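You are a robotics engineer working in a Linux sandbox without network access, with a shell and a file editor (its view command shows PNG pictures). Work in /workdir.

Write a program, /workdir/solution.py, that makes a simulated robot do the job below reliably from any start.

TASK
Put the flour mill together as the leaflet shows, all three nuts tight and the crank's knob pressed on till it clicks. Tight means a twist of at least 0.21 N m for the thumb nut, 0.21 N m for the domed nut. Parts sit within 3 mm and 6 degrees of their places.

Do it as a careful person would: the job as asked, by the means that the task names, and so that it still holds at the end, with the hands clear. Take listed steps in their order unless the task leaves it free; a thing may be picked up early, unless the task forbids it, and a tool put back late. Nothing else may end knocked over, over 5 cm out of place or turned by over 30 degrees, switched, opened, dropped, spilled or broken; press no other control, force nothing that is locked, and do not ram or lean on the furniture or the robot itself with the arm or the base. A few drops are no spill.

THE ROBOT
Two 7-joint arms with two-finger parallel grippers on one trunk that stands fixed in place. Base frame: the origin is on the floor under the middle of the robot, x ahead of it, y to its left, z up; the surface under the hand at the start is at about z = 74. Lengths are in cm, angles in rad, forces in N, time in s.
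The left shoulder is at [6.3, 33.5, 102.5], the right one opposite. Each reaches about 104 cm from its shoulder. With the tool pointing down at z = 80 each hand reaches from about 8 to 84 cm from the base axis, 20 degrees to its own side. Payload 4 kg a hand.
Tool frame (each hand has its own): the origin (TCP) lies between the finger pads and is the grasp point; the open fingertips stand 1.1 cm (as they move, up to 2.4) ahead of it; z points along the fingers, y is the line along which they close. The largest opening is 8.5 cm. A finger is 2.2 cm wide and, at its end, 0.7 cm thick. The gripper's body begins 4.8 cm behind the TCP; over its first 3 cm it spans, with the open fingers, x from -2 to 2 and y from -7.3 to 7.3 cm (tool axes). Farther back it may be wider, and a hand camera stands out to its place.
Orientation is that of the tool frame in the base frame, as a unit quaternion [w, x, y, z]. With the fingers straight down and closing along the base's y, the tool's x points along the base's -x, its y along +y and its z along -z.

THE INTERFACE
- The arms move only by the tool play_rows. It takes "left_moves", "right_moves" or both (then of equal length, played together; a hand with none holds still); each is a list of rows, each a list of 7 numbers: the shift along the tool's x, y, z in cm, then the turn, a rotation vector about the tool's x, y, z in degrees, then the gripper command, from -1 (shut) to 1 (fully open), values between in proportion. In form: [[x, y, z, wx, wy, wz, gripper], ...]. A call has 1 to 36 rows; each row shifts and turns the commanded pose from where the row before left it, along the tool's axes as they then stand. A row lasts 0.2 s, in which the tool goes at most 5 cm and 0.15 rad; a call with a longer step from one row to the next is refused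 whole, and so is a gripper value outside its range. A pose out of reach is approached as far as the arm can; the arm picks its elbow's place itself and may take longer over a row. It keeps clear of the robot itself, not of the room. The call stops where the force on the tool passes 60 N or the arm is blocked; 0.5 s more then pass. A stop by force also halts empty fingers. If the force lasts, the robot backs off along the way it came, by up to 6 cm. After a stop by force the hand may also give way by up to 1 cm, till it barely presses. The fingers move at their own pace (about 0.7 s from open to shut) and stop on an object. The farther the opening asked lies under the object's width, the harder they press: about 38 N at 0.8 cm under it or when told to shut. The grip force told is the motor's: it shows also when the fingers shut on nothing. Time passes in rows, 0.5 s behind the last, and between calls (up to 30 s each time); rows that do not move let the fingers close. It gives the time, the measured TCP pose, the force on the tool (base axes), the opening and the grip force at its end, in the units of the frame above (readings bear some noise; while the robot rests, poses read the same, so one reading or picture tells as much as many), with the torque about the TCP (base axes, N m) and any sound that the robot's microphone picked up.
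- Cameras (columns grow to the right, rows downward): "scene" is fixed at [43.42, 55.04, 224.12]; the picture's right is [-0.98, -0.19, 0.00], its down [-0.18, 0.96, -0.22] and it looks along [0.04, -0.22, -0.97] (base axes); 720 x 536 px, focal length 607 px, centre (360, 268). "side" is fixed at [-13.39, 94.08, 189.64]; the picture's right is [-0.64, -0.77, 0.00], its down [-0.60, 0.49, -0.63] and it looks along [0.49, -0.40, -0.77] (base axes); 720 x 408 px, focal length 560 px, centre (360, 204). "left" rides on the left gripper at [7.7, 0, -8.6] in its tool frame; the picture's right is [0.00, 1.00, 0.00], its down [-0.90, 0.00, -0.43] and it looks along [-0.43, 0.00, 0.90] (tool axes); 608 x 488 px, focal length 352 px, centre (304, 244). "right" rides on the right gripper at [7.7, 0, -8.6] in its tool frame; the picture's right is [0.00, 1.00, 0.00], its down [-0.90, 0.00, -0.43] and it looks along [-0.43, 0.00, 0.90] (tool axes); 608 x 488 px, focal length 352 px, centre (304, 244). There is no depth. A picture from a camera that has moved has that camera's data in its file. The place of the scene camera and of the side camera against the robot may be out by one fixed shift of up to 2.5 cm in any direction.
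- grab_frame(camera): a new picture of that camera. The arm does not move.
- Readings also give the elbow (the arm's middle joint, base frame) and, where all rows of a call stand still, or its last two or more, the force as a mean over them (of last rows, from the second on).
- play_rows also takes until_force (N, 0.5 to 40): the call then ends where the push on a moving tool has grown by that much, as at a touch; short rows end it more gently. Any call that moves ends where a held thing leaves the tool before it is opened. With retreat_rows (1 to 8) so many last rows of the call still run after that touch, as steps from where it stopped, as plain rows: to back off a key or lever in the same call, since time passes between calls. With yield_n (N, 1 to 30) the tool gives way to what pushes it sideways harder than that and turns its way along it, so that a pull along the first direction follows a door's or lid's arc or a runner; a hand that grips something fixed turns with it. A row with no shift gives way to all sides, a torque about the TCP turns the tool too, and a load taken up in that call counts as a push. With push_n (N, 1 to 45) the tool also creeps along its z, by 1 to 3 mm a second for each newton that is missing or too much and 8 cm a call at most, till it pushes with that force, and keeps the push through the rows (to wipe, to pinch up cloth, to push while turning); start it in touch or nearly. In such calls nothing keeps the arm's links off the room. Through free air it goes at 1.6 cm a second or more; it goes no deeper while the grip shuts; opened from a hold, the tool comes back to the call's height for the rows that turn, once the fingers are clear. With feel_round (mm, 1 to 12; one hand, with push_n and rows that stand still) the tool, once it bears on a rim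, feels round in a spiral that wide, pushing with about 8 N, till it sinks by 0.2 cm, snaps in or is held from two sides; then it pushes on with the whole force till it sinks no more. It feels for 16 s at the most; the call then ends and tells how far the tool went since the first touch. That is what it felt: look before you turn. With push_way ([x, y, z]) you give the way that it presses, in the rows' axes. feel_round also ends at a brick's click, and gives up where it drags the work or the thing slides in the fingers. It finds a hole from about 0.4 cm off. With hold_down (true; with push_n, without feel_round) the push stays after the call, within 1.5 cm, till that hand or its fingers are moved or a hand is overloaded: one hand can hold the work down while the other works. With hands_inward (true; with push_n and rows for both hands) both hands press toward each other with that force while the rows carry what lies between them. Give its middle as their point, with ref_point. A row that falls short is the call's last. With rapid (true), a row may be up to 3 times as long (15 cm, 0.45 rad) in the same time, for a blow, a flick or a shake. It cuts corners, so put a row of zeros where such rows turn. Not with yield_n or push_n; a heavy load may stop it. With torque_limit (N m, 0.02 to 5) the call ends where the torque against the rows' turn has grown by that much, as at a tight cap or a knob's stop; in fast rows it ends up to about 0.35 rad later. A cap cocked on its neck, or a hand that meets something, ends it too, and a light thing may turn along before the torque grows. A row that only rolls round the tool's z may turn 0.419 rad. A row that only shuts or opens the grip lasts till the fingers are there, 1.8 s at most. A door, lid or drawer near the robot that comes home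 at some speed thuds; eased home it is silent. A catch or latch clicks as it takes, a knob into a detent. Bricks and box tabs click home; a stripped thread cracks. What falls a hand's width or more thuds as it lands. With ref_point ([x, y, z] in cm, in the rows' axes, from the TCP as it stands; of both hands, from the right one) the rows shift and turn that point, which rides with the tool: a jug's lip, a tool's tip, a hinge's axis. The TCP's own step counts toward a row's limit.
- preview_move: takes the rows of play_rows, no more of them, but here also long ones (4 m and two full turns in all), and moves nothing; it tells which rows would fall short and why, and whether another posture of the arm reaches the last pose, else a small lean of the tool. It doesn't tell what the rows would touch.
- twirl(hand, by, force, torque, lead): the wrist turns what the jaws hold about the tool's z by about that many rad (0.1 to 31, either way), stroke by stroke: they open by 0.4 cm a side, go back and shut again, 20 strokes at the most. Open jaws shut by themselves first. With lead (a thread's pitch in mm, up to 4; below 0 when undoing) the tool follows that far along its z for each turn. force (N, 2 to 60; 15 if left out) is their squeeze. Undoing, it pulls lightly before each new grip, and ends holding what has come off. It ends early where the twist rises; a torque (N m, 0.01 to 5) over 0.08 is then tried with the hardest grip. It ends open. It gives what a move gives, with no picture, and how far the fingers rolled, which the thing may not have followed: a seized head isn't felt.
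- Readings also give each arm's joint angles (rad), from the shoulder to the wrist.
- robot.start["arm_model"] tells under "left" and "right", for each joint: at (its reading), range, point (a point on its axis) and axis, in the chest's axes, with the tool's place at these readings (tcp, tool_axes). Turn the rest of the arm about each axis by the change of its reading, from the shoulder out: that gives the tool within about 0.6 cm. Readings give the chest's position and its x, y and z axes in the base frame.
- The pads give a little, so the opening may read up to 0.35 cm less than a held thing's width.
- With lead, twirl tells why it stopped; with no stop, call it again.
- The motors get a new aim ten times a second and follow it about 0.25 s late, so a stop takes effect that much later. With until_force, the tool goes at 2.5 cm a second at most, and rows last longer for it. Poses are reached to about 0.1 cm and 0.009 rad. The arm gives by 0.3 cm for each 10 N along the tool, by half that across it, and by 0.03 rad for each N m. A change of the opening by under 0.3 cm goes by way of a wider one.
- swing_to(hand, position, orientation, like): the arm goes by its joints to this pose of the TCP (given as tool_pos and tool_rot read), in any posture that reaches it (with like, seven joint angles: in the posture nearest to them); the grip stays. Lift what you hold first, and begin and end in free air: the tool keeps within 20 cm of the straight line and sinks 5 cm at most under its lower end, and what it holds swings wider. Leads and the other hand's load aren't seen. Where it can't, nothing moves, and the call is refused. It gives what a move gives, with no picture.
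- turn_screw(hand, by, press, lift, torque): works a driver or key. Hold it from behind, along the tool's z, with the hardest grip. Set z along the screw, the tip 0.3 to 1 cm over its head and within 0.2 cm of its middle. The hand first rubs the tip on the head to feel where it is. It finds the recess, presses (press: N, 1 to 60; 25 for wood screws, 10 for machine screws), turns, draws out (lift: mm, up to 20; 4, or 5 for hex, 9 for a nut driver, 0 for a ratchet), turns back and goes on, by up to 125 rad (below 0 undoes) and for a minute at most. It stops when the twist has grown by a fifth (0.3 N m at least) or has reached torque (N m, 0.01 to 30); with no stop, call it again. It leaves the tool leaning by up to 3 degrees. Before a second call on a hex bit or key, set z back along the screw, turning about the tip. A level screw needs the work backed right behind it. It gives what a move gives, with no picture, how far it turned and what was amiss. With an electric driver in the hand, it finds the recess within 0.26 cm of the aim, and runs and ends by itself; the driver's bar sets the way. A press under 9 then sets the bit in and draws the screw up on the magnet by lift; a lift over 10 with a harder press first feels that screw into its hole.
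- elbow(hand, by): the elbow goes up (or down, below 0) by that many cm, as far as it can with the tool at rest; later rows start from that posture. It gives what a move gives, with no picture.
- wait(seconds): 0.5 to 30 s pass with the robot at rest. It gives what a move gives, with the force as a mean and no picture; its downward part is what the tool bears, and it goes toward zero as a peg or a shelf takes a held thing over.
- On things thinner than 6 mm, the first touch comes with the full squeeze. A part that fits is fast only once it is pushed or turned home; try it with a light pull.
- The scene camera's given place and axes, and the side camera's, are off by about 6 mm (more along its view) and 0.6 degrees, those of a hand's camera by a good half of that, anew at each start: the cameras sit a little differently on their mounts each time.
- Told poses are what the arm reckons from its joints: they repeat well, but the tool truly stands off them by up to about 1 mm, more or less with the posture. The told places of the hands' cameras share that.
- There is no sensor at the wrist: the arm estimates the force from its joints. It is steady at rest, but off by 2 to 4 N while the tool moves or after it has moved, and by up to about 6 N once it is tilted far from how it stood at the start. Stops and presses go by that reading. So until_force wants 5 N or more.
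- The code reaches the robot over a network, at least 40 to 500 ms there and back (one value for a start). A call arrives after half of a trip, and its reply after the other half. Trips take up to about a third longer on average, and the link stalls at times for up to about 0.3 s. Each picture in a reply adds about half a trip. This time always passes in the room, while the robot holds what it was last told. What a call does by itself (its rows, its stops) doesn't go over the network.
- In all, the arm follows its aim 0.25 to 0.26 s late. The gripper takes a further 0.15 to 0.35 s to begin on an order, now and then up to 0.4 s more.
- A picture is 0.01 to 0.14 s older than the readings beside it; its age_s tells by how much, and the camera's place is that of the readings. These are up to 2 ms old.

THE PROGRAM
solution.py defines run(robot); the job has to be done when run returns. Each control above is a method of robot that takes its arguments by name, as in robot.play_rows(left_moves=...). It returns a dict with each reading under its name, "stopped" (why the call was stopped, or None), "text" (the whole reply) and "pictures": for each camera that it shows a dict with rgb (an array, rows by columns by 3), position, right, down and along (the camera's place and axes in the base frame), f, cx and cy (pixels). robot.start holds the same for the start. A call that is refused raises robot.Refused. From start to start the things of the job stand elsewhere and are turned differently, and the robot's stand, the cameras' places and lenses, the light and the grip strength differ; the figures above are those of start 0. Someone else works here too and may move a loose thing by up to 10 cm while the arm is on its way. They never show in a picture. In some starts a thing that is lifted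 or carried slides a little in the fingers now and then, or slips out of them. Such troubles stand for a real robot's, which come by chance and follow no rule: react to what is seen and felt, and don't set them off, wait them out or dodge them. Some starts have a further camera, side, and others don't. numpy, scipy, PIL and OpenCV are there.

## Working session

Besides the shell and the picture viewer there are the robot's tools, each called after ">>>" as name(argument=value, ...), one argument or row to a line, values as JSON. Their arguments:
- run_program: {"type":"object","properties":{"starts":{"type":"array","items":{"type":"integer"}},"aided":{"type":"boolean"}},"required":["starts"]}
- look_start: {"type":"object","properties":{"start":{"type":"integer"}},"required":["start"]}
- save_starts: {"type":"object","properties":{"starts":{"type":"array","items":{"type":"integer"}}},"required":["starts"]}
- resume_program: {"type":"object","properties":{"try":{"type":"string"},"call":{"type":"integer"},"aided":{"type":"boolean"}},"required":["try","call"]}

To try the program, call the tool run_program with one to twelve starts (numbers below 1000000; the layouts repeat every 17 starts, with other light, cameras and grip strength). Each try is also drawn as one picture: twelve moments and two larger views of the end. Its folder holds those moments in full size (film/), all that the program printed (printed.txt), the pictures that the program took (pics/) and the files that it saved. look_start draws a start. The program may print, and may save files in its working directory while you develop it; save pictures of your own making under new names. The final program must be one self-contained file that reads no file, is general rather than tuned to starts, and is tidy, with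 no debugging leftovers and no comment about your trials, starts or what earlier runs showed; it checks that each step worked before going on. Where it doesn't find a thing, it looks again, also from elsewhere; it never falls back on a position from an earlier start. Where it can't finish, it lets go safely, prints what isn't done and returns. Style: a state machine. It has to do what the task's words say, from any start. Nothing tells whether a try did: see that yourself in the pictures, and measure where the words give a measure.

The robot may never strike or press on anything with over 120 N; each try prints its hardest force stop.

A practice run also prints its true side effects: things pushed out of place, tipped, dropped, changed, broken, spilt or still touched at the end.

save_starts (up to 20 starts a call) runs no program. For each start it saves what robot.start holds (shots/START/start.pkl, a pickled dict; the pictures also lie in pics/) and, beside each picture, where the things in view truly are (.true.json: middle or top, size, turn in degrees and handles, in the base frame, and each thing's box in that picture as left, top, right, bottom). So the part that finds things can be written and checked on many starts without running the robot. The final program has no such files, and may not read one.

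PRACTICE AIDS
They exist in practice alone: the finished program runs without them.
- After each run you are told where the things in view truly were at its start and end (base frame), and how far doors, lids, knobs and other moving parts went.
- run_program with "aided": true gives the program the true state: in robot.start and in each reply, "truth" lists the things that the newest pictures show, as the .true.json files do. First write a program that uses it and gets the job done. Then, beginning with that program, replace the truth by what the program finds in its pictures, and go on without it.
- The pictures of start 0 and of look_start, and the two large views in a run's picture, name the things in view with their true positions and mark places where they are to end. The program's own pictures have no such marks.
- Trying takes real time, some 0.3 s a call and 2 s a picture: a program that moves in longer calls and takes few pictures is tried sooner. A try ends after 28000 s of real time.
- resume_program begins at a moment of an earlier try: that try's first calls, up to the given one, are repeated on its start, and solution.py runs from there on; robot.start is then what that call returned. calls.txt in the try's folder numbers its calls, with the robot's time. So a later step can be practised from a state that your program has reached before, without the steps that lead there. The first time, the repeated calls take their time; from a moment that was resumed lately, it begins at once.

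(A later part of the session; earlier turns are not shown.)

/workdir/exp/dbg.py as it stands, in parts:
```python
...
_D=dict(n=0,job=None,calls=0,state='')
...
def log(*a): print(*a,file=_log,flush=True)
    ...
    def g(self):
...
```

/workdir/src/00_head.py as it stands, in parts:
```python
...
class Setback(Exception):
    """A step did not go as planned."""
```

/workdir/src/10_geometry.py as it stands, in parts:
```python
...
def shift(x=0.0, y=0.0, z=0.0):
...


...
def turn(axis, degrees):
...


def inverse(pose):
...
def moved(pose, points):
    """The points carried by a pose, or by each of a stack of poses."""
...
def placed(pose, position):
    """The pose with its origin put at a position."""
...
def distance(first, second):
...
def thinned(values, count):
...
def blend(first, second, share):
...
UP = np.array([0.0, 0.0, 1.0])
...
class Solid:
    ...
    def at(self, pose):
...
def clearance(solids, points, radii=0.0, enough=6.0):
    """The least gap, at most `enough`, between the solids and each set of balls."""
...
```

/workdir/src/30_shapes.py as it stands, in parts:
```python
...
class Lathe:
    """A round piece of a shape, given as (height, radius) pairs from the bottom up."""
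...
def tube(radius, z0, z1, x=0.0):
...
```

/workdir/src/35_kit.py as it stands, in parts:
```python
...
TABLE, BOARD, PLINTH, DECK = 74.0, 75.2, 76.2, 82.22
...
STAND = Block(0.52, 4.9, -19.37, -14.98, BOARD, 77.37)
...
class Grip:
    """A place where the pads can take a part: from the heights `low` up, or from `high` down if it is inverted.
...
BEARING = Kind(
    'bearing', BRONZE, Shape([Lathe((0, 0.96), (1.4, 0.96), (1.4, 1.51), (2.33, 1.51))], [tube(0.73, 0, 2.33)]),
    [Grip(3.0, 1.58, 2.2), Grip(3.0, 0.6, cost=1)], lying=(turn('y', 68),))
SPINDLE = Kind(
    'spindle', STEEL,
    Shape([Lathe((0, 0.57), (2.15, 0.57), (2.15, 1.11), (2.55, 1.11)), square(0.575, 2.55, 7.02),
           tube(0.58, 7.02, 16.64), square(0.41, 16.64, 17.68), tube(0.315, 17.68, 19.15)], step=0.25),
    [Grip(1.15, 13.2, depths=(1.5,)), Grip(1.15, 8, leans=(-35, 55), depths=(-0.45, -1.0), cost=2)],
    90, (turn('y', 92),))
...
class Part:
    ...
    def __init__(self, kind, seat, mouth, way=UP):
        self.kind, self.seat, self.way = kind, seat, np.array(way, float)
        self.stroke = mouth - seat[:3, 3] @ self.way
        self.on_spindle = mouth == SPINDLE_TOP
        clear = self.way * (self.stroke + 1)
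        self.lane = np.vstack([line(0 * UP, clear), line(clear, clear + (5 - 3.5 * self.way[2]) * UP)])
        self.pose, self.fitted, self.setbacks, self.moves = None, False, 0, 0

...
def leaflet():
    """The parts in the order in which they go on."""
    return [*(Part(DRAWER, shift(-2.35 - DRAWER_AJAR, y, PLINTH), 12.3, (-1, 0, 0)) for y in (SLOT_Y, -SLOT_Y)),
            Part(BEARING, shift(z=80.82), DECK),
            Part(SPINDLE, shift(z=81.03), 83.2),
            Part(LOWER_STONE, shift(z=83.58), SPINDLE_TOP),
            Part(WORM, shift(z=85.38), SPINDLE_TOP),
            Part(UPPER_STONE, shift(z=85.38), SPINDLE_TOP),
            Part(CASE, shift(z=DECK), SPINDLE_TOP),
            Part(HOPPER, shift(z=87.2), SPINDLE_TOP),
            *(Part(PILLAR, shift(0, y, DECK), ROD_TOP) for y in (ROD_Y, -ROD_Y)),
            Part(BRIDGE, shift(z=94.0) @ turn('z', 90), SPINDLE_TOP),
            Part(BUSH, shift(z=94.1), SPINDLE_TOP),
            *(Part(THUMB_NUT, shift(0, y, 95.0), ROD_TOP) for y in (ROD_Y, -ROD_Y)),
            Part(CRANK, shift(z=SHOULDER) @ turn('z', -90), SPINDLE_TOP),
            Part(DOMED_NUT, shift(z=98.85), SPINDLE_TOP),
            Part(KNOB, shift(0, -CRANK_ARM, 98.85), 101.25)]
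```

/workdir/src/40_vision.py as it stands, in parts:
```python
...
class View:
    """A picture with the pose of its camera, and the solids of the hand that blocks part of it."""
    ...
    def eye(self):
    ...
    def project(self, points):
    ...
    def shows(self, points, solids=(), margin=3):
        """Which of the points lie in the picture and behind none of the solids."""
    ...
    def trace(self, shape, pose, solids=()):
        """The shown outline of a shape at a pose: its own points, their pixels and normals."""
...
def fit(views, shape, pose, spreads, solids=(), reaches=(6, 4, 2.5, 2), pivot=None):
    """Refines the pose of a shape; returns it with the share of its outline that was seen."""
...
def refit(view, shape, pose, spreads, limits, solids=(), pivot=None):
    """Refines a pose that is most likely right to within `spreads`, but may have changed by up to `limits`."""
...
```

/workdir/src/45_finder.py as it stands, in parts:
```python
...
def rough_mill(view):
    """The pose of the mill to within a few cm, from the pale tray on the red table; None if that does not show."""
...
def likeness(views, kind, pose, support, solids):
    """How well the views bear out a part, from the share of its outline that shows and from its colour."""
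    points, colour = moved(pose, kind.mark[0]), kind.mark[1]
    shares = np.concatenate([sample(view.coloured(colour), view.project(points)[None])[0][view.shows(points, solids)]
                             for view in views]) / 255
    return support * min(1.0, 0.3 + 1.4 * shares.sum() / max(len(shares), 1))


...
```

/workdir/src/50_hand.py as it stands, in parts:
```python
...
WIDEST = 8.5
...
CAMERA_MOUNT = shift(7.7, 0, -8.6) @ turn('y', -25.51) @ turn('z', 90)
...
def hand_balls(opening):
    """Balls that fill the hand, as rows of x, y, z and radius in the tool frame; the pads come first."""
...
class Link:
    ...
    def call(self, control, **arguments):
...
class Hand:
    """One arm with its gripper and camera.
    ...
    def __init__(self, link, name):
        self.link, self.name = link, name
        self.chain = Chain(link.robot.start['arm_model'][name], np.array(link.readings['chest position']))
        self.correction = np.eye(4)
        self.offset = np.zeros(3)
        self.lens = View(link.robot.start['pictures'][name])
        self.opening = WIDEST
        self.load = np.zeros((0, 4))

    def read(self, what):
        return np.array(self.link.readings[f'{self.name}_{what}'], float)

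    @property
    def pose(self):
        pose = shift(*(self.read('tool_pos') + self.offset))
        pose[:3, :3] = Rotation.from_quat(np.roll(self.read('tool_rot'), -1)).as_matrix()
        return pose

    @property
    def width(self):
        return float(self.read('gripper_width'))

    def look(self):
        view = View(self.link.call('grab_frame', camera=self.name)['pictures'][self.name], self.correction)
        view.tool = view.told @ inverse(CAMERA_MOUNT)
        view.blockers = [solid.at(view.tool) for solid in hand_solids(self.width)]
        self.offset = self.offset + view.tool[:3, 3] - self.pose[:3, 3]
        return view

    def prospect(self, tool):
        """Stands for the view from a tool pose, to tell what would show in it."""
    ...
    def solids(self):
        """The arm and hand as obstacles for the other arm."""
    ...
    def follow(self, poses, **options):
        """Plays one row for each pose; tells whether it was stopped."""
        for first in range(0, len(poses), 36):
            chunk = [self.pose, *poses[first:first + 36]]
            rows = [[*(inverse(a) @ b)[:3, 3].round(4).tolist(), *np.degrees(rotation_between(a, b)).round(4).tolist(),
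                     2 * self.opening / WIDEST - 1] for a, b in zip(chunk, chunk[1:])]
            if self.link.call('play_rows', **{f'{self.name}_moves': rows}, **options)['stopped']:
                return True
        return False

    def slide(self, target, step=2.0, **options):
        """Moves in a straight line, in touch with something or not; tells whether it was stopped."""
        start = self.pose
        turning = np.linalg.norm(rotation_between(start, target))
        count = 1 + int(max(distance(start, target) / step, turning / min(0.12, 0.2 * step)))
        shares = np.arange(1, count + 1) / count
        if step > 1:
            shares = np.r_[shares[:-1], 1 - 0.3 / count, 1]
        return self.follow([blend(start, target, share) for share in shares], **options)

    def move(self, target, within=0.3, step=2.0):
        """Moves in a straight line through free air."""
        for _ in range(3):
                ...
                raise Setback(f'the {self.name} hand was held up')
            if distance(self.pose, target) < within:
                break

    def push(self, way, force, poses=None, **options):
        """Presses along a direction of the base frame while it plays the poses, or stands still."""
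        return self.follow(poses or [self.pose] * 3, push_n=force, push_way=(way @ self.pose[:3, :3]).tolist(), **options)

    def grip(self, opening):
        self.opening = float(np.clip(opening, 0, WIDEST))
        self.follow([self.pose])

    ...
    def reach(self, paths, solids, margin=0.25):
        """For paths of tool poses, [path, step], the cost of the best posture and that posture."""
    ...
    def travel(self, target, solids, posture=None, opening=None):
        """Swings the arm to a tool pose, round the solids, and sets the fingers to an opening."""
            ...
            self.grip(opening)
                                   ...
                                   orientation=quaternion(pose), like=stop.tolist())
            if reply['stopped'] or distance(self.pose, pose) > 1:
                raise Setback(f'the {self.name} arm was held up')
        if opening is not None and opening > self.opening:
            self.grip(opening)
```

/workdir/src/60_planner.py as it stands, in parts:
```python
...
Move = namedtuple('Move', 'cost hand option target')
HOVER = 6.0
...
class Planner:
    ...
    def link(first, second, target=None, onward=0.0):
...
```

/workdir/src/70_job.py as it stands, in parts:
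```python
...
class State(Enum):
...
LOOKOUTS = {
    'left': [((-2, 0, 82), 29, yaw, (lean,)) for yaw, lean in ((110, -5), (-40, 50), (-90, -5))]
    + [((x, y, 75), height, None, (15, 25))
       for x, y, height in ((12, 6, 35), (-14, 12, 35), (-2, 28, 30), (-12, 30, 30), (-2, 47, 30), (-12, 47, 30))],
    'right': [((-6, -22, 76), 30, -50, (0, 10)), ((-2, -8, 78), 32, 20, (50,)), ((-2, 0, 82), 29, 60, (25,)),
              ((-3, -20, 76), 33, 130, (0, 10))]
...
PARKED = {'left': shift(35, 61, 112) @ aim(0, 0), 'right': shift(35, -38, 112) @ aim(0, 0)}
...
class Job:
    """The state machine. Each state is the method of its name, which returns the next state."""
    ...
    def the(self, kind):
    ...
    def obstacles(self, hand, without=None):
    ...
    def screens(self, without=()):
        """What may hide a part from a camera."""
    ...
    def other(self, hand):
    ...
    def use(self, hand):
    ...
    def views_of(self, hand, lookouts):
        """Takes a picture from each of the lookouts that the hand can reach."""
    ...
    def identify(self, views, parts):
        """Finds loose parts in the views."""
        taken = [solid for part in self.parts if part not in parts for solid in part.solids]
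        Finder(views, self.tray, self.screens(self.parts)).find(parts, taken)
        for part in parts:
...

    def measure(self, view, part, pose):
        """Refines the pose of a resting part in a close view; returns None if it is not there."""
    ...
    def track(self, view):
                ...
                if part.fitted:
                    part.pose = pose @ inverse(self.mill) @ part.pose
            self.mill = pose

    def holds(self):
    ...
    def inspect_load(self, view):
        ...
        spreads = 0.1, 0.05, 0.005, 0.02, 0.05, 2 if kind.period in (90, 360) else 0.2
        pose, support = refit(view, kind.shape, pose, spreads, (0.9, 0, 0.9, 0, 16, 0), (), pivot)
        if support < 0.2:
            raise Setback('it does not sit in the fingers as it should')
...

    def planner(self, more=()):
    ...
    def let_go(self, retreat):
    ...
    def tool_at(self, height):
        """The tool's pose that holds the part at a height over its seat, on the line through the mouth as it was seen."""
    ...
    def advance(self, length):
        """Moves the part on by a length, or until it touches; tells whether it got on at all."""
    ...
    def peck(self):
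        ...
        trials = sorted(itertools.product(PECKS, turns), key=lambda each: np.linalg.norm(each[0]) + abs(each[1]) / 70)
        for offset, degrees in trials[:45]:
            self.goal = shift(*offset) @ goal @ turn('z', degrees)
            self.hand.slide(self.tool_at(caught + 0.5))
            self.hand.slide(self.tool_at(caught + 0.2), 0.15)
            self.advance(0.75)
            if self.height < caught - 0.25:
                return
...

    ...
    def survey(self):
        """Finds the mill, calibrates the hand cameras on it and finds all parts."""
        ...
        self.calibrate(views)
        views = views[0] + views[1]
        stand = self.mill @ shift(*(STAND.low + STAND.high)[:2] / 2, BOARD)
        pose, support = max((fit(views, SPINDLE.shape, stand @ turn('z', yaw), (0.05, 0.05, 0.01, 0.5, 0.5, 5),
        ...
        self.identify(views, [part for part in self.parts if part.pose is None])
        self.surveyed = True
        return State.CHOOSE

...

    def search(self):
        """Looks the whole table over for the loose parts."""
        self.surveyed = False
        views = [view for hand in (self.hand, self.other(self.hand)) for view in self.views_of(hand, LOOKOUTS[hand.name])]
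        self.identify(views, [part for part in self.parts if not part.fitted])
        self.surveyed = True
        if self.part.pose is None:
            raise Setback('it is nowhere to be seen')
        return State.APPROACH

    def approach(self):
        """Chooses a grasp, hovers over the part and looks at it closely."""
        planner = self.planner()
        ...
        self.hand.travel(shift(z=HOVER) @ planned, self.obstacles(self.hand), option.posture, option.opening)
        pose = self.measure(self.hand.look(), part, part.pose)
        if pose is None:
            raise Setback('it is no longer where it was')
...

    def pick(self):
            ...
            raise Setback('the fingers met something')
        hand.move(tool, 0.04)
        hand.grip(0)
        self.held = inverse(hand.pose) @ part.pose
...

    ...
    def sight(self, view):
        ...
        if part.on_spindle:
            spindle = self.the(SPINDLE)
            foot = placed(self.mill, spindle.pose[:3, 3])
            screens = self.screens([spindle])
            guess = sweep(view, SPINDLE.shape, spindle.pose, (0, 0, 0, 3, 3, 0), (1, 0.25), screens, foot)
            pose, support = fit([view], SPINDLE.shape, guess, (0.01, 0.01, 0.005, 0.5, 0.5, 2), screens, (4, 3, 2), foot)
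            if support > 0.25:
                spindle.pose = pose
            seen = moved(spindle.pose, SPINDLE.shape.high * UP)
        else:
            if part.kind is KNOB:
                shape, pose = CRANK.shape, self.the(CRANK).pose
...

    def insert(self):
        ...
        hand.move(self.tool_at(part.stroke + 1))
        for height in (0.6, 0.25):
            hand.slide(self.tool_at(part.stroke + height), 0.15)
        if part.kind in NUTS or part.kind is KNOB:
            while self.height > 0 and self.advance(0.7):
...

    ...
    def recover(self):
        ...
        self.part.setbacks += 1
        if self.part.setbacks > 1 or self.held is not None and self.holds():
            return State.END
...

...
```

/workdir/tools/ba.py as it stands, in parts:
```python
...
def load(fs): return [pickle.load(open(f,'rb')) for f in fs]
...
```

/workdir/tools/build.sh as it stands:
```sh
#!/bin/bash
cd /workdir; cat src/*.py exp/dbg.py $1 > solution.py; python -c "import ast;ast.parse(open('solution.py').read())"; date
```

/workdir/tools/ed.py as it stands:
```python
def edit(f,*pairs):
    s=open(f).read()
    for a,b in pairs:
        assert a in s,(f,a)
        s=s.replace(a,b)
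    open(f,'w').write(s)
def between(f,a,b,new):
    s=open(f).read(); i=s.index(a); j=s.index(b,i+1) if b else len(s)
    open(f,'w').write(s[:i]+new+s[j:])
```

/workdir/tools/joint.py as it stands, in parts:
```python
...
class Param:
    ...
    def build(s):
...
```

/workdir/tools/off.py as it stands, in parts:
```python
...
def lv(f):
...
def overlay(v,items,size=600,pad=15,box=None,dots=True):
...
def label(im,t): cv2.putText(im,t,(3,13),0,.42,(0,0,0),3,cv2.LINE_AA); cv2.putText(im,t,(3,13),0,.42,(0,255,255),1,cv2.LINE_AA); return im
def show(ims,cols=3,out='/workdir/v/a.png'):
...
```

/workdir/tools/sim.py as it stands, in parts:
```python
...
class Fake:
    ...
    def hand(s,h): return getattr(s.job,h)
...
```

```bash
cd /workdir
python - <<'E'
exec(open('tools/ed.py').read())
H='src/50_hand.py'; J='src/70_job.py'
edit(H,("        self.load = np.zeros((0, 4))\n","        self.load = np.zeros((0, 4))\n        self.lag = np.eye(4)\n"),
('''    @property
    def width(self):''','''    @property
    def aimed(self):
        """The pose that the arm was last told to take; the joints' steps leave the tool a little off it."""
        return self.pose @ self.lag

    @aimed.setter
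    def aimed(self, pose):
        self.lag = inverse(self.pose) @ blend(pose, self.pose, np.clip(distance(pose, self.pose) / 0.2, 0.2, 1))

    @property
    def width(self):'''),
("chunk = [self.pose, *poses","chunk = [self.aimed, *poses"),
('''            if self.link.call('play_rows', **{f'{self.name}_moves': rows}, **options)['stopped']:
                return True
''','''            stopped = self.link.call('play_rows', **{f'{self.name}_moves': rows}, **options)['stopped']
            if stopped:
                passed = [blend(a, b, share) for a, b in zip(chunk, chunk[1:]) for share in np.linspace(0, 1, 9)]
                self.aimed = min(passed, key=lambda pose: distance(pose, self.pose))
                return True
            self.aimed = chunk[-1]
'''),
("        start = self.pose\n        turning","        start = self.aimed\n        turning"),
("def move(self, target, within=0.3, step=2.0):","def move(self, target, step=2.0):"),("distance(self.pose, target) < within","distance(self.pose, target) < 0.2"),
("poses or [self.pose] * 3","poses or [self.aimed] * 3"),("self.follow([self.pose])","self.follow([self.aimed])"),
("                raise Setback(f'the {self.name} arm was held up')\n","                raise Setback(f'the {self.name} arm was held up')\n"),
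("            if reply['stopped'] or distance(self.pose, pose) > 1:","            self.aimed = pose\n            if reply['stopped'] or distance(self.pose, pose) > 1:"))
edit('src/45_finder.py',("0.3 + 1.4 * shares.sum() / max(len(shares), 1)","0.3 + 1.4 * (shares.sum() + 1) / (len(shares) + 2)"))
edit('src/35_kit.py',("Lathe((0, 0.96), (1.4, 0.96), (1.4, 1.51), (2.33, 1.51))], [tube(0.73, 0, 2.33)]","Lathe((0, 0.96), (1.58, 0.96), (1.58, 1.56), (2.38, 1.56))], [tube(0.73, 0, 2.38)]"),
("[Grip(3.0, 1.58, 2.2), Grip(3.0, 0.6, cost=1)]","[Grip(3.15, 1.72, 2.25), Grip(3.15, 0.6, cost=1)]"),("shift(z=80.82)","shift(z=80.62)"),("shift(z=81.03), 83.2","shift(z=80.85), 83.0"),
("        self.pose, self.fitted, self.setbacks, self.moves = None, False, 0, 0","        self.pose = self.last_seen = None\n        self.fitted, self.setbacks, self.moves = False, 0, 0"))
edit(J,("        hand.move(tool, 0.04)\n","        hand.move(tool)\n"),
('''        taken = [solid for part in self.parts if part not in parts for solid in part.solids]
''','''        spindle = self.the(SPINDLE)
        if spindle in parts:
            stand = self.tray @ shift(*(STAND.low + STAND.high)[:2] / 2, BOARD)
            pose, support = max((fit(views, SPINDLE.shape, stand @ turn('z', yaw), (0.05, 0.05, 0.01, 0.5, 0.5, 5),
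                                     self.screens(parts), (4, 3, 2), stand) for yaw in (0, 22, 45, 68)),
                                key=lambda each: each[1])
            if support > 0.3:
                spindle.pose, parts = pose, [part for part in parts if part is not spindle]
        taken = [solid for part in self.parts if part not in parts for solid in part.solids]
'''),
('''        pose, support = refit(view, kind.shape, pose, spreads, (0.9, 0, 0.9, 0, 16, 0), (), pivot)
''','''        points, expected, _ = view.trace(kind.shape, pose)
        before = pose
        pose, support = fit([view], kind.shape, before, spreads, (), (5, 3, 2), pivot)
        slid, slid_support = refit(view, kind.shape, before, spreads, (0.9, 0, 0.9, 0, 16, 0), (), pivot)
        if np.linalg.norm((view.project(moved(slid, points)) - expected).mean(0)) > 3.5:
            pose, support = slid, slid_support
'''),
("        part.pose = pose\n        return State.PICK","        part.pose = pose\n        return State.PICK"),
("        pose = self.measure(self.hand.look(), part, part.pose)\n","        part.last_seen = part.centre\n        pose = self.measure(self.hand.look(), part, part.pose)\n"),
("self.part.setbacks > 1 or","self.part.setbacks > 2 or"),("trials[:45]","trials[:30]"),
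("            self.hand.slide(self.tool_at(caught + 0.5))\n            self.hand.slide(self.tool_at(caught + 0.2), 0.15)\n            self.advance(0.75)\n",
 "            self.hand.follow([shift(*0.3 * self.way) @ self.hand.aimed] * 2 + [self.tool_at(caught + 0.25)] * 2)\n            self.advance(0.85)\n"),
("        for height in (0.6, 0.25):\n            hand.slide(self.tool_at(part.stroke + height), 0.15)\n","        hand.slide(self.tool_at(part.stroke + 0.5))\n"))
between(J,"        views = views[0] + views[1]\n","        self.surveyed = True","        self.identify(views[0] + views[1], self.parts)\n")
between(J,"    def search(self","        self.surveyed = True",'''    def search(self):
        """Looks for the part round where it was last seen, and then all over the table."""
        part = self.part
        self.surveyed, part.pose = False, None
        if part.last_seen is not None and part.setbacks % 3:
            x, y, _ = moved(inverse(self.tray), part.last_seen)
            lookouts = [((x + dx, y + dy, BOARD), 30, None, (5, 15, 25, 35)) for dx in (-5, 5) for dy in (-5, 5)]
            self.identify(self.views_of(self.hand, lookouts), [part])
        if part.pose is None:
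            hands = self.hand, self.other(self.hand)
            self.identify([view for hand in hands for view in self.views_of(hand, LOOKOUTS[hand.name])], self.loose)
''')
E
cat > tools/t3.py <<'E'
from off import *
ims=[]
for f in ('008_start1/v029','008_start1/v030','008_start11/v052','008_start11/v053'):
    v=lv(f'runs/{f}.pkl'); t=[x for x in v.d['truth'] if 'bearing' in x['name']][0]; c=np.array(t['centre'])
    ims.append(overlay(v,[],370,box=(*v.project(c),60)))
show(ims,4)
E
python tools/t3.py; cat tools/joint.py
```

```text
from off import *
from scipy.spatial import cKDTree
class Param:
    """parametrised shape: make(dict)->(pieces,holes)"""
    def __init__(s,make,vals,step,sig=0.1,name=''):
        s.make,s.vals,s.step,s.name=make,dict(vals),step,name; s.init=dict(vals); s.sig=sig; s.build()
    def build(s):
        s.base=s.make(s.vals); s.shape=Shape(*s.base,step=s.step)
        s.pert=[s.make({**s.vals,k:v+1e-5}) for k,v in s.vals.items()]
        f=lambda m:np.vstack([p for x in [*m[0],*m[1]] for p,t in x.edges(s.step)])
        s.P=f(s.base); s.D=s.diff(s.P,[f(m) for m in s.pert])
    def diff(s,P,Q):
        return np.array([(q-P)/1e-5 if q.shape==P.shape else P*0 for q in Q]).reshape(len(Q),len(P),3)
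    def deriv(s,points,eye):
        f=lambda m:np.vstack([np.zeros((0,3))]+[p for x in m[0] for p,t in x.horizons(eye,s.step)])
        H=f(s.base); P=np.vstack([s.P,H]); D=np.concatenate([s.D,s.diff(H,[f(m) for m in s.pert])],1)
        return D[:,cKDTree(P).query(points)[1]]
def se(x): return shift(*x[:3])@twist(np.radians(x[3:]))
class Joint:
    def __init__(s): s.x={}; s.sig={}; s.obs=[]; s.params={}
    def var(s,k,sig):
        if k not in s.x: s.x[k]=np.zeros(6); s.sig[k]=np.array(sig,float)
        return k
    def add(s,v,par,pose,kobj,kcam,kview,solids=()):
        s.obs.append((v,par,pose,kobj,kcam,kview,solids)); s.params[id(par)]=par
    def objpose(s,o,x=None):
        v,par,pose,ko,kc,kv,_=o; piv=shift(*moved(pose,par.c if hasattr(par,'c') else [0,0,0]))
        return piv@se((x or s.x)[ko])@inverse(piv)@pose
    def pose(s,o,x=None):
        v,par,pose,ko,kc,kv,_=o; x=x or s.x
        return v.pose@inverse(v.pose@se(x[kv])@se(x[kc]))@s.objpose(o,x)
    def step(s,reach,free=True):
        idx={};n=0
        for k in s.x: idx[k]=np.arange(n,n+6); n+=6
        for k,p in s.params.items(): idx[k]=np.arange(n,n+len(p.vals)); n+=len(p.vals)
        x0=np.concatenate([*s.x.values()]+[[p.vals[k]-p.init[k] for k in p.vals] for p in s.params.values()])
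        sg=np.concatenate([*s.sig.values()]+[[p.sig if free else 1e-4]*len(p.vals) for p in s.params.values()])
        if not free: x0[6*len(s.x):]=0
        rows=[]; s.sup=[]
        for o in s.obs:
            v,par=o[:2]; T=s.pose(o); pts,pix,nor=v.trace(par.shape,T,o[6])
            if not len(pts): s.sup.append((pts,np.zeros(0),np.zeros(0))); continue
            off,tr=v.edges_near(pix,nor,reach); J=[]
            for k in o[3:6]:
                for e in np.eye(6)*1e-4: J.append(((v.project(moved(s.pose(o,{**{q:s.x[q] for q in o[3:6]},k:s.x[k]+e}),pts))-pix)*nor).sum(1)/1e-4)
            for d in par.deriv(pts,moved(inverse(T),v.eye)): J.append(((v.project(moved(T,pts+1e-4*d))-pix)*nor).sum(1)/1e-4)
            rows.append((np.concatenate([idx[k] for k in (*o[3:6],id(par))]),np.array(J),-off,tr)); s.sup.append((pts,np.sqrt(tr)*np.exp(-.5*(off/1.2)**2),off))
        d=np.zeros(n)
        for tol in np.array([.7,.45,.3])*reach:
            A=np.diag(1/sg**2); b=x0/sg**2
            for i,J,r,tr in rows:
                W=J*.5*tr/(1+((r+d[i]@J)/tol)**2)**2; A[np.ix_(i,i)]+=W@J.T; b[i]+=W@r
            d=-np.linalg.solve(A,b)
        for k in s.x: s.x[k]=s.x[k]+d[idx[k]]
        for k,p in s.params.items():
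            for q,e in zip(list(p.vals),d[idx[k]]): p.vals[q]+=e
            p.build()
        s.A,s.idx=A,idx
        return np.concatenate([b[1] for b in s.sup]).mean()
    def report(s):
        sd=np.sqrt(np.diag(np.linalg.inv(s.A)))
        for k,p in s.params.items(): print(p.name,' '.join(f'{q}={v:.3f}'+(f'({e:.2f})' if e>.015 else '') for (q,v),e in zip(p.vals.items(),sd[s.idx[k]])))
        return sd
```

View /workdir/v/a.png

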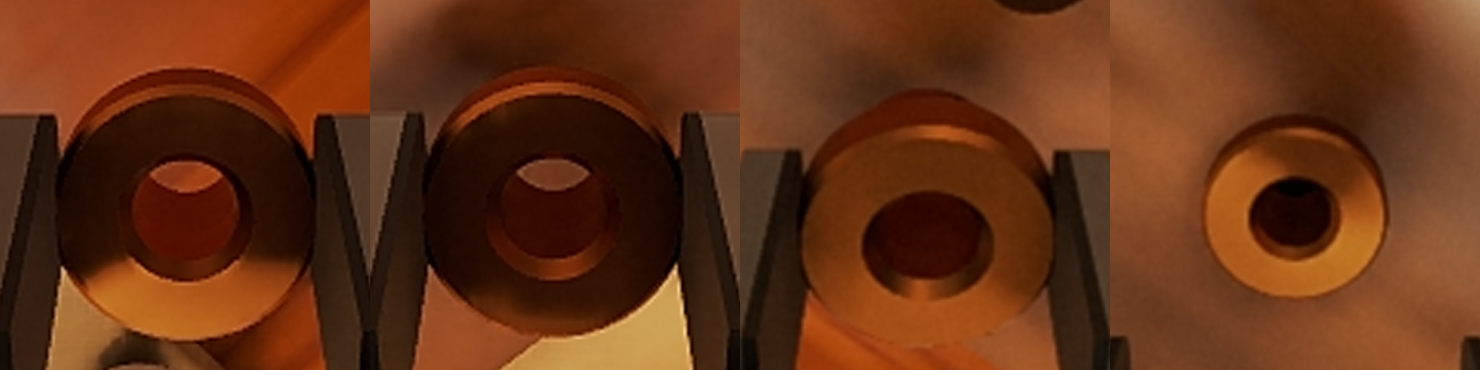

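```bash
cd /workdir && cat > exp/present.py <<'E'

def present(self):
    for part in [p for i,p in enumerate(self.parts) if i not in (1,10,14)]:
      try:
        self.part=part
        if part.pose is None: continue
        for _ in range(2):
            P=self.planner(); (h,_,_),o=min(P.start.items(),key=lambda e:e[1].cost); self.move=Move(0,h,o,part.pose); self.use(h)
            h.travel(shift(z=HOVER)@part.pose@o.grasp.tool,self.obstacles(h),o.posture,o.opening)
            _D['state']='hover '+part.kind.name
            pose=self.measure(h.look(),part,part.pose)
            if pose is not None: break
            part.last_seen=part.centre; part.setbacks=1; self.search()
        part.pose=pose; self.pick(); back=h.pose; bq=h.read('joint angles'); g=self.other(h)
        c=moved(self.held,part.kind.shape.centre); C=np.array([42,0,112.])
        T=np.array([turn('z',y)@back for y in range(0,360,20)]); T[:,:3,3]=C-T[:,:3,:3]@c
        cost,Q=h.reach(T[:,None],self.solids()); cost+=3*np.abs(T[:,1,1])+3*T[:,1,2]*(1 if h is self.left else -1)
        h.travel(T[cost.argmin()],self.obstacles(h),Q[cost.argmin()]); _D['state']='own '+part.kind.name; h.look()
        pose=h.pose@self.held; pts=moved(pose,thinned(part.kind.shape.points,60)); sol=self.obstacles(g)+[s.at(pose) for s in part.kind.shape.solids]; b=hand_balls(WIDEST)
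        for el in (90,125):
            K=[turn('z',y)@turn('y',180-el)@turn('z',r) for y in range(0,360,15) for r in range(0,360,45)]
            T=np.array([placed(k,C-k[:3,2]*(13.5+part.kind.shape.size*.55)) for k in K])@inverse(CAMERA_MOUNT)
            cost,Q=g.reach(T[:,None],sol); cost[clearance(sol,moved(T,b[:,:3]),b[:,3])<1.0]=np.inf
            for i in np.flatnonzero(np.isfinite(cost)): cost[i]-=8*g.prospect(T[i]).shows(pts,h.solids()).mean()
            if np.isfinite(cost.min()):
                try: g.travel(T[cost.argmin()],sol,Q[cost.argmin()],WIDEST)
                except Setback as e: log('!!',e); continue
                _D['state']='side '+part.kind.name; g.look(); pickle.dump(pose,open(f"p{_D['n']:03d}.pkl",'wb'))
        g.travel(PARKED[g.name],sol)
        h.travel(back,self.obstacles(h),bq); h.slide(shift(z=-HOVER)@back,.4,until_force=8); self.let_go(HOVER*UP)
      except Setback as e:
        log('!!',part.kind.name,e)
        if self.held is not None and self.holds(): return
        self.held=None
def run(robot):
    j=Job(robot); m=rough_mill(View(robot.start['pictures']['scene']))
    if abs(m[0,3]-58.3)<2.6 and m[1,3]>25: j.survey(); present(j)
    else: j.run()
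E
export OMP_NUM_THREADS=1 OPENBLAS_NUM_THREADS=1; python tools/sim.py 1 & python - <<'E'
import sys; sys.path.insert(0,'tools')
from off import *
for s in (12,16,1,5,11,3): print(s,rough_mill(View(pickle.load(open(f'shots/{s}/start.pkl','rb'))['pictures']['scene']))[:2,3])
E
wait; tools/build.sh exp/present.py
```

```text
12 [60. 34.]
16 [59. 26.]
1 [53. 30.]
5 [61. 23.]
11 [51. 33.]
3 [55. 28.]
1 29s calls 497 looks 78  hit-0.2:bridg:insert hit-0.2:bridg:release hit-0.2:thumb:insert hit-0.2:thumb:tighten hit-0.2:thumb:release
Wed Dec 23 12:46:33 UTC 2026
```

>>> run_program(
  starts=[12,16,1,5,3],
  aided=true,
)

```text
start 12: the program ran to its end; ended at 921 s after 419 calls; force stops 0; side effects: none; picture: runs/010_start12/film.png
truly, at the start (base frame, cm): flour drawer middle [58.6, 49.7, 76.9], turned -90.0 degrees; flour drawer middle [58.6, 58.9, 76.9], turned -90.0 degrees; bronze bearing middle [55.3, -4.0, 76.4], turned 79.0 degrees; spindle middle [61.0, 15.3, 84.8], turned -90.0 degrees; lower millstone middle [61.0, 69.0, 76.1], turned -90.0 degrees; feed worm middle [39.8, 74.0, 76.7], turned -62.0 degrees; upper millstone middle [52.5, 69.0, 76.0], turned -90.0 degrees; stone case middle [52.2, 78.7, 77.4], turned -26.0 degrees; hopper middle [44.5, 50.5, 78.7], turned -90.0 degrees; black pillar middle [61.0, 8.0, 81.1], turned -90.0 degrees; black pillar middle [61.0, 1.2, 81.1], turned -90.0 degrees; bridge bar middle [41.7, 4.5, 76.5], turned -90.0 degrees; white bush middle [52.1, 17.9, 76.7], turned 53.0 degrees; crank middle [64.9, 19.5, 77.0], turned 3.0 degrees; thumb nut middle [43.4, 18.6, 75.9], turned 143.0 degrees; thumb nut middle [45.9, -9.4, 75.9], turned -171.0 degrees
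truly, at the end (base frame, cm): flour drawer middle [58.6, 49.7, 76.9], turned -90.0 degrees; flour drawer middle [58.6, 58.9, 76.9], turned -90.0 degrees; bronze bearing middle [55.3, -4.0, 76.4], turned 78.0 degrees; spindle middle [61.0, 15.3, 84.8], turned -90.0 degrees; lower millstone middle [60.9, 68.9, 76.1], turned -90.0 degrees; feed worm middle [39.8, 74.0, 76.7], turned -62.0 degrees; upper millstone middle [52.5, 69.0, 76.0], turned -90.0 degrees; stone case middle [52.2, 78.6, 77.4], turned -26.0 degrees; hopper middle [44.6, 50.6, 78.7], turned -90.0 degrees; black pillar middle [60.9, 7.9, 81.1], turned -84.0 degrees; black pillar middle [61.0, 1.2, 81.1], turned -90.0 degrees; bridge bar middle [41.7, 4.5, 76.5], turned -90.0 degrees; white bush middle [52.1, 17.8, 76.7], turned 53.0 degrees; crank middle [65.0, 19.4, 77.0], turned 3.0 degrees; thumb nut middle [43.4, 18.6, 75.9], turned 143.0 degrees; thumb nut middle [45.9, -9.4, 75.9], turned -171.0 degrees

start 16: the program ran to its end; ended at 494 s after 253 calls; force stops 0; side effects: mill pillar1 is still touched; picture: runs/010_start16/film.png
truly, at the start (base frame, cm): flour drawer middle [69.3, 31.5, 75.7], turned 179.0 degrees; flour drawer middle [58.6, 53.9, 76.9], turned -90.0 degrees; bronze bearing middle [64.9, -12.3, 76.4], turned 8.0 degrees; spindle middle [61.0, 10.3, 84.8], turned -90.0 degrees; lower millstone middle [46.4, 69.3, 76.1], turned 71.0 degrees; feed worm middle [38.9, 60.8, 76.7], turned 162.0 degrees; upper millstone middle [55.0, 73.6, 75.4], turned -134.0 degrees; stone case middle [44.5, 56.5, 77.9], turned -90.0 degrees; hopper middle [44.5, 45.5, 78.7], turned -90.0 degrees; black pillar middle [61.0, 3.0, 81.1], turned -90.0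 degrees; black pillar middle [61.0, -3.8, 81.1], turned -90.0 degrees; bridge bar middle [41.7, -0.5, 76.5], turned -90.0 degrees; white bush middle [53.0, -3.3, 76.7], turned 19.0 degrees; crank middle [48.2, 5.6, 77.8], turned -90.0 degrees; thumb nut middle [70.9, -4.0, 74.7], turned 167.0 degrees; thumb nut middle [42.1, 12.5, 75.9], turned 128.0 degrees
truly, at the end (base frame, cm): flour drawer middle [69.3, 31.5, 75.7], turned 179.0 degrees; flour drawer middle [58.3, 54.0, 76.9], turned -90.0 degrees; bronze bearing middle [65.0, -12.4, 76.4], turned 6.0 degrees; spindle middle [61.0, 10.3, 84.8], turned -89.0 degrees; lower millstone middle [46.4, 69.3, 76.1], turned 71.0 degrees; feed worm middle [38.8, 60.8, 76.7], turned 163.0 degrees; upper millstone middle [55.1, 73.6, 75.4], turned -134.0 degrees; stone case middle [44.5, 56.5, 77.9], turned -83.0 degrees; hopper middle [63.3, -7.6, 79.1], turned -142.0 degrees; black pillar middle [61.0, 3.0, 81.1], turned -90.0 degrees; black pillar middle [60.9, -3.4, 87.1], turned -90.0 degrees; bridge bar middle [41.7, -0.5, 76.5], turned -90.0 degrees; white bush middle [53.0, -3.3, 76.7], turned 19.0 degrees; crank middle [48.2, 5.6, 77.8], turned -90.0 degrees; thumb nut middle [70.9, -4.0, 74.7], turned 167.0 degrees; thumb nut middle [42.1, 12.5, 75.9], turned 128.0 degrees

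start 1: the program ran to its end; ended at 485 s after 262 calls; force stops 0; side effects: mill worm is still touched; picture: runs/010_start1/film.png
truly, at the start (base frame, cm): flour drawer middle [53.6, 49.7, 76.9], turned -90.0 degrees; flour drawer middle [53.6, 58.9, 76.9], turned -90.0 degrees; bronze bearing middle [55.7, -15.7, 75.2], turned 177.0 degrees; spindle middle [56.0, 15.3, 84.8], turned -90.0 degrees; lower millstone middle [54.4, 77.6, 75.7], turned 62.0 degrees; feed worm middle [47.0, 77.9, 75.5], turned 125.0 degrees; upper millstone middle [47.5, 69.0, 76.0], turned -90.0 degrees; stone case middle [37.5, 74.1, 77.9], turned -14.0 degrees; hopper middle [39.5, 50.5, 78.7], turned -90.0 degrees; black pillar middle [56.0, 8.0, 81.1], turned -90.0 degrees; black pillar middle [56.0, 1.2, 81.1], turned -90.0 degrees; bridge bar middle [36.7, 4.5, 76.5], turned -90.0 degrees; white bush middle [51.4, -10.2, 76.7], turned -52.0 degrees; crank middle [62.4, 36.8, 75.8], turned 89.0 degrees; thumb nut middle [46.0, 18.9, 75.9], turned -161.0 degrees; thumb nut middle [60.2, -2.5, 75.9], turned 75.0 degrees
truly, at the end (base frame, cm): flour drawer middle [51.0, 37.2, 77.9], turned -90.0 degrees; flour drawer middle [50.9, 27.7, 77.9], turned -90.0 degrees; bronze bearing middle [53.3, 32.5, 81.8], turned 172.0 degrees; spindle middle [53.4, 32.5, 90.4], turned -91.0 degrees; lower millstone middle [53.4, 32.5, 84.3], turned -1.0 degrees; feed worm middle [71.6, 61.3, 118.1], turned 57.0 degrees; upper millstone middle [47.5, 69.0, 76.0], turned -90.0 degrees; stone case middle [37.5, 74.1, 77.9], turned -14.0 degrees; hopper middle [39.5, 50.5, 78.7], turned -90.0 degrees; black pillar middle [56.0, 8.0, 81.1], turned -90.0 degrees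; black pillar middle [56.0, 1.2, 81.1], turned -90.0 degrees; bridge bar middle [36.7, 4.5, 76.5], turned -90.0 degrees; white bush middle [51.4, -10.2, 76.7], turned -52.0 degrees; crank middle [62.4, 36.8, 75.8], turned 89.0 degrees; thumb nut middle [46.0, 18.9, 75.9], turned -161.0 degrees; thumb nut middle [60.2, -2.5, 75.9], turned 75.0 degrees
carry feed worm: swing_to was refused: it found no way there; nothing moved

start 5: the program ran to its end; ended at 699 s after 333 calls; force stops 0; side effects: mill worm is still touched; picture: runs/010_start5/film.png
truly, at the start (base frame, cm): flour drawer middle [63.6, 39.7, 76.9], turned -90.0 degrees; flour drawer middle [63.6, 48.9, 76.9], turned -90.0 degrees; bronze bearing middle [75.3, -16.8, 75.2], turned 52.0 degrees; spindle middle [66.0, 5.3, 84.8], turned -90.0 degrees; lower millstone middle [49.7, 68.0, 75.6], turned 15.0 degrees; feed worm middle [66.0, 69.0, 75.5], turned -145.0 degrees; upper millstone middle [57.8, 63.8, 76.0], turned 36.0 degrees; stone case middle [49.5, 51.5, 77.9], turned -90.0 degrees; hopper middle [49.5, 40.5, 78.7], turned -90.0 degrees; black pillar middle [66.0, -2.0, 81.1], turned -90.0 degrees; black pillar middle [66.0, -8.8, 81.1], turned -90.0 degrees; bridge bar middle [46.7, -5.5, 76.5], turned -90.0 degrees; white bush middle [59.3, -13.0, 76.7], turned -113.0 degrees; crank middle [53.2, 0.6, 77.8], turned -90.0 degrees; thumb nut middle [75.8, 17.3, 74.7], turned 110.0 degrees; thumb nut middle [43.1, 21.4, 75.9], turned 167.0 degrees
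truly, at the end (base frame, cm): flour drawer middle [61.0, 27.2, 77.9], turned -90.0 degrees; flour drawer middle [61.0, 17.8, 77.9], turned -90.0 degrees; bronze bearing middle [63.3, 22.5, 81.8], turned 81.0 degrees; spindle middle [63.2, 22.5, 90.4], turned -89.0 degrees; lower millstone middle [63.2, 22.5, 84.3], turned -89.0 degrees; feed worm middle [63.1, 22.4, 98.9], turned -175.0 degrees; upper millstone middle [57.8, 63.8, 76.0], turned 36.0 degrees; stone case middle [49.5, 51.5, 77.9], turned -90.0 degrees; hopper middle [49.5, 40.5, 78.7], turned -90.0 degrees; black pillar middle [66.0, -2.0, 81.1], turned -90.0 degrees; black pillar middle [66.0, -8.8, 81.1], turned -90.0 degrees; bridge bar middle [46.7, -5.5, 76.5], turned -90.0 degrees; white bush middle [59.3, -13.0, 76.7], turned -114.0 degrees; crank middle [53.2, 0.6, 77.8], turned -90.0 degrees; thumb nut middle [59.3, 6.5, 75.9], turned 150.0 degrees; thumb nut middle [43.1, 21.4, 75.9], turned 167.0 degrees
insert feed worm: it does not go on

start 3: the program ran to its end; ended at 587 s after 331 calls; force stops 0; side effects: mill worm is still touched; picture: runs/010_start3/film.png
truly, at the start (base frame, cm): flour drawer middle [53.6, 44.7, 76.9], turned -90.0 degrees; flour drawer middle [53.6, 53.9, 76.9], turned -90.0 degrees; bronze bearing middle [61.7, -9.8, 75.2], turned 98.0 degrees; spindle middle [56.0, 10.3, 84.8], turned -90.0 degrees; lower millstone middle [55.6, 68.3, 76.1], turned -113.0 degrees; feed worm middle [33.7, 33.2, 76.7], turned -147.0 degrees; upper millstone middle [45.0, 74.1, 74.8], turned 159.0 degrees; stone case middle [39.5, 56.5, 77.9], turned -90.0 degrees; hopper middle [39.5, 45.5, 78.7], turned -90.0 degrees; black pillar middle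 [56.0, 3.0, 81.1], turned -90.0 degrees; black pillar middle [56.0, -3.8, 81.1], turned -90.0 degrees; bridge bar middle [36.7, -0.5, 76.5], turned -90.0 degrees; white bush middle [51.4, 7.8, 76.7], turned 2.0 degrees; crank middle [63.0, 9.6, 76.4], turned -75.0 degrees; thumb nut middle [42.9, -12.5, 75.9], turned -114.0 degrees; thumb nut middle [32.4, 25.0, 75.9], turned 125.0 degrees
truly, at the end (base frame, cm): flour drawer middle [50.9, 22.7, 77.9], turned -90.0 degrees; flour drawer middle [50.9, 32.2, 77.9], turned -91.0 degrees; bronze bearing middle [53.2, 27.5, 81.8], turned 132.0 degrees; spindle middle [53.2, 27.5, 90.4], turned -90.0 degrees; lower millstone middle [53.2, 27.4, 84.3], turned 180.0 degrees; feed worm middle [53.1, 27.4, 98.9], turned -85.0 degrees; upper millstone middle [45.0, 74.1, 74.8], turned 159.0 degrees; stone case middle [39.5, 56.5, 77.9], turned -90.0 degrees; hopper middle [39.5, 45.5, 78.7], turned -90.0 degrees; black pillar middle [56.0, 3.0, 81.1], turned -90.0 degrees; black pillar middle [56.0, -3.8, 81.1], turned -90.0 degrees; bridge bar middle [36.7, -0.5, 76.5], turned -90.0 degrees; white bush middle [51.4, 7.8, 76.7], turned 2.0 degrees; crank middle [63.0, 9.6, 76.4], turned -75.0 degrees; thumb nut middle [42.9, -12.5, 75.9], turned -114.0 degrees; thumb nut middle [32.4, 25.0, 75.9], turned 125.0 degrees
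approach lower millstone: it is no longer where it was
insert feed worm: it does not go on
```

```bash
cd /workdir; cat > tools/t3.py <<'E'
from off import *
ims=[]
for f in sorted(glob.glob('runs/010_start12/p[0-9]*.pkl')):
    p=pickle.load(open(f,'rb')); v=lv(f.replace('/p0','/v0').replace('/p1','/v1')); k=next(q.kind for q in leaflet() if v.d['tag'].endswith(q.kind.name))
    ims.append(label(overlay(v,[(k.shape,p,())],260,dots=False,pad=8),f[-7:-4]+k.name))
show(ims,6)
E
python tools/t3.py; grep -h '!!' runs/010_start1[26]/log.txt
```

```text
!! the right arm has no clear way
!! swing_to was refused: it found no way there; nothing moved
!! swing_to was refused: it found no way there; nothing moved
!! swing_to was refused: it found no way there; nothing moved
!! swing_to was refused: it found no way there; nothing moved
!! swing_to was refused: it found no way there; nothing moved
!! swing_to was refused: it found no way there; nothing moved
!! swing_to was refused: it found no way there; nothing moved
!! swing_to was refused: it found no way there; nothing moved
!! swing_to was refused: it found no way there; nothing moved
!! swing_to was refused: it found no way there; nothing moved
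!! swing_to was refused: it found no way there; nothing moved
!! swing_to was refused: it found no way there; nothing moved
!! swing_to was refused: it found no way there; nothing moved
!! swing_to was refused: it found no way there; nothing moved
!! swing_to was refused: it found no way there; nothing moved
!! swing_to was refused: it found no way there; nothing moved
!! swing_to was refused: it found no way there; nothing moved
!! swing_to was refused: it found no way there; nothing moved
!! swing_to was refused: it found no way there; nothing moved
!! swing_to was refused: it found no way there; nothing moved
!! swing_to was refused: it found no way there; nothing moved
!! swing_to was refused: it found no way there; nothing moved
!! swing_to was refused: it found no way there; nothing moved
!! SETBACK pick hopper the fingers missed it
!! hopper the fingers missed it
!! pillar swing_to was refused: it found no way there; nothing moved
```

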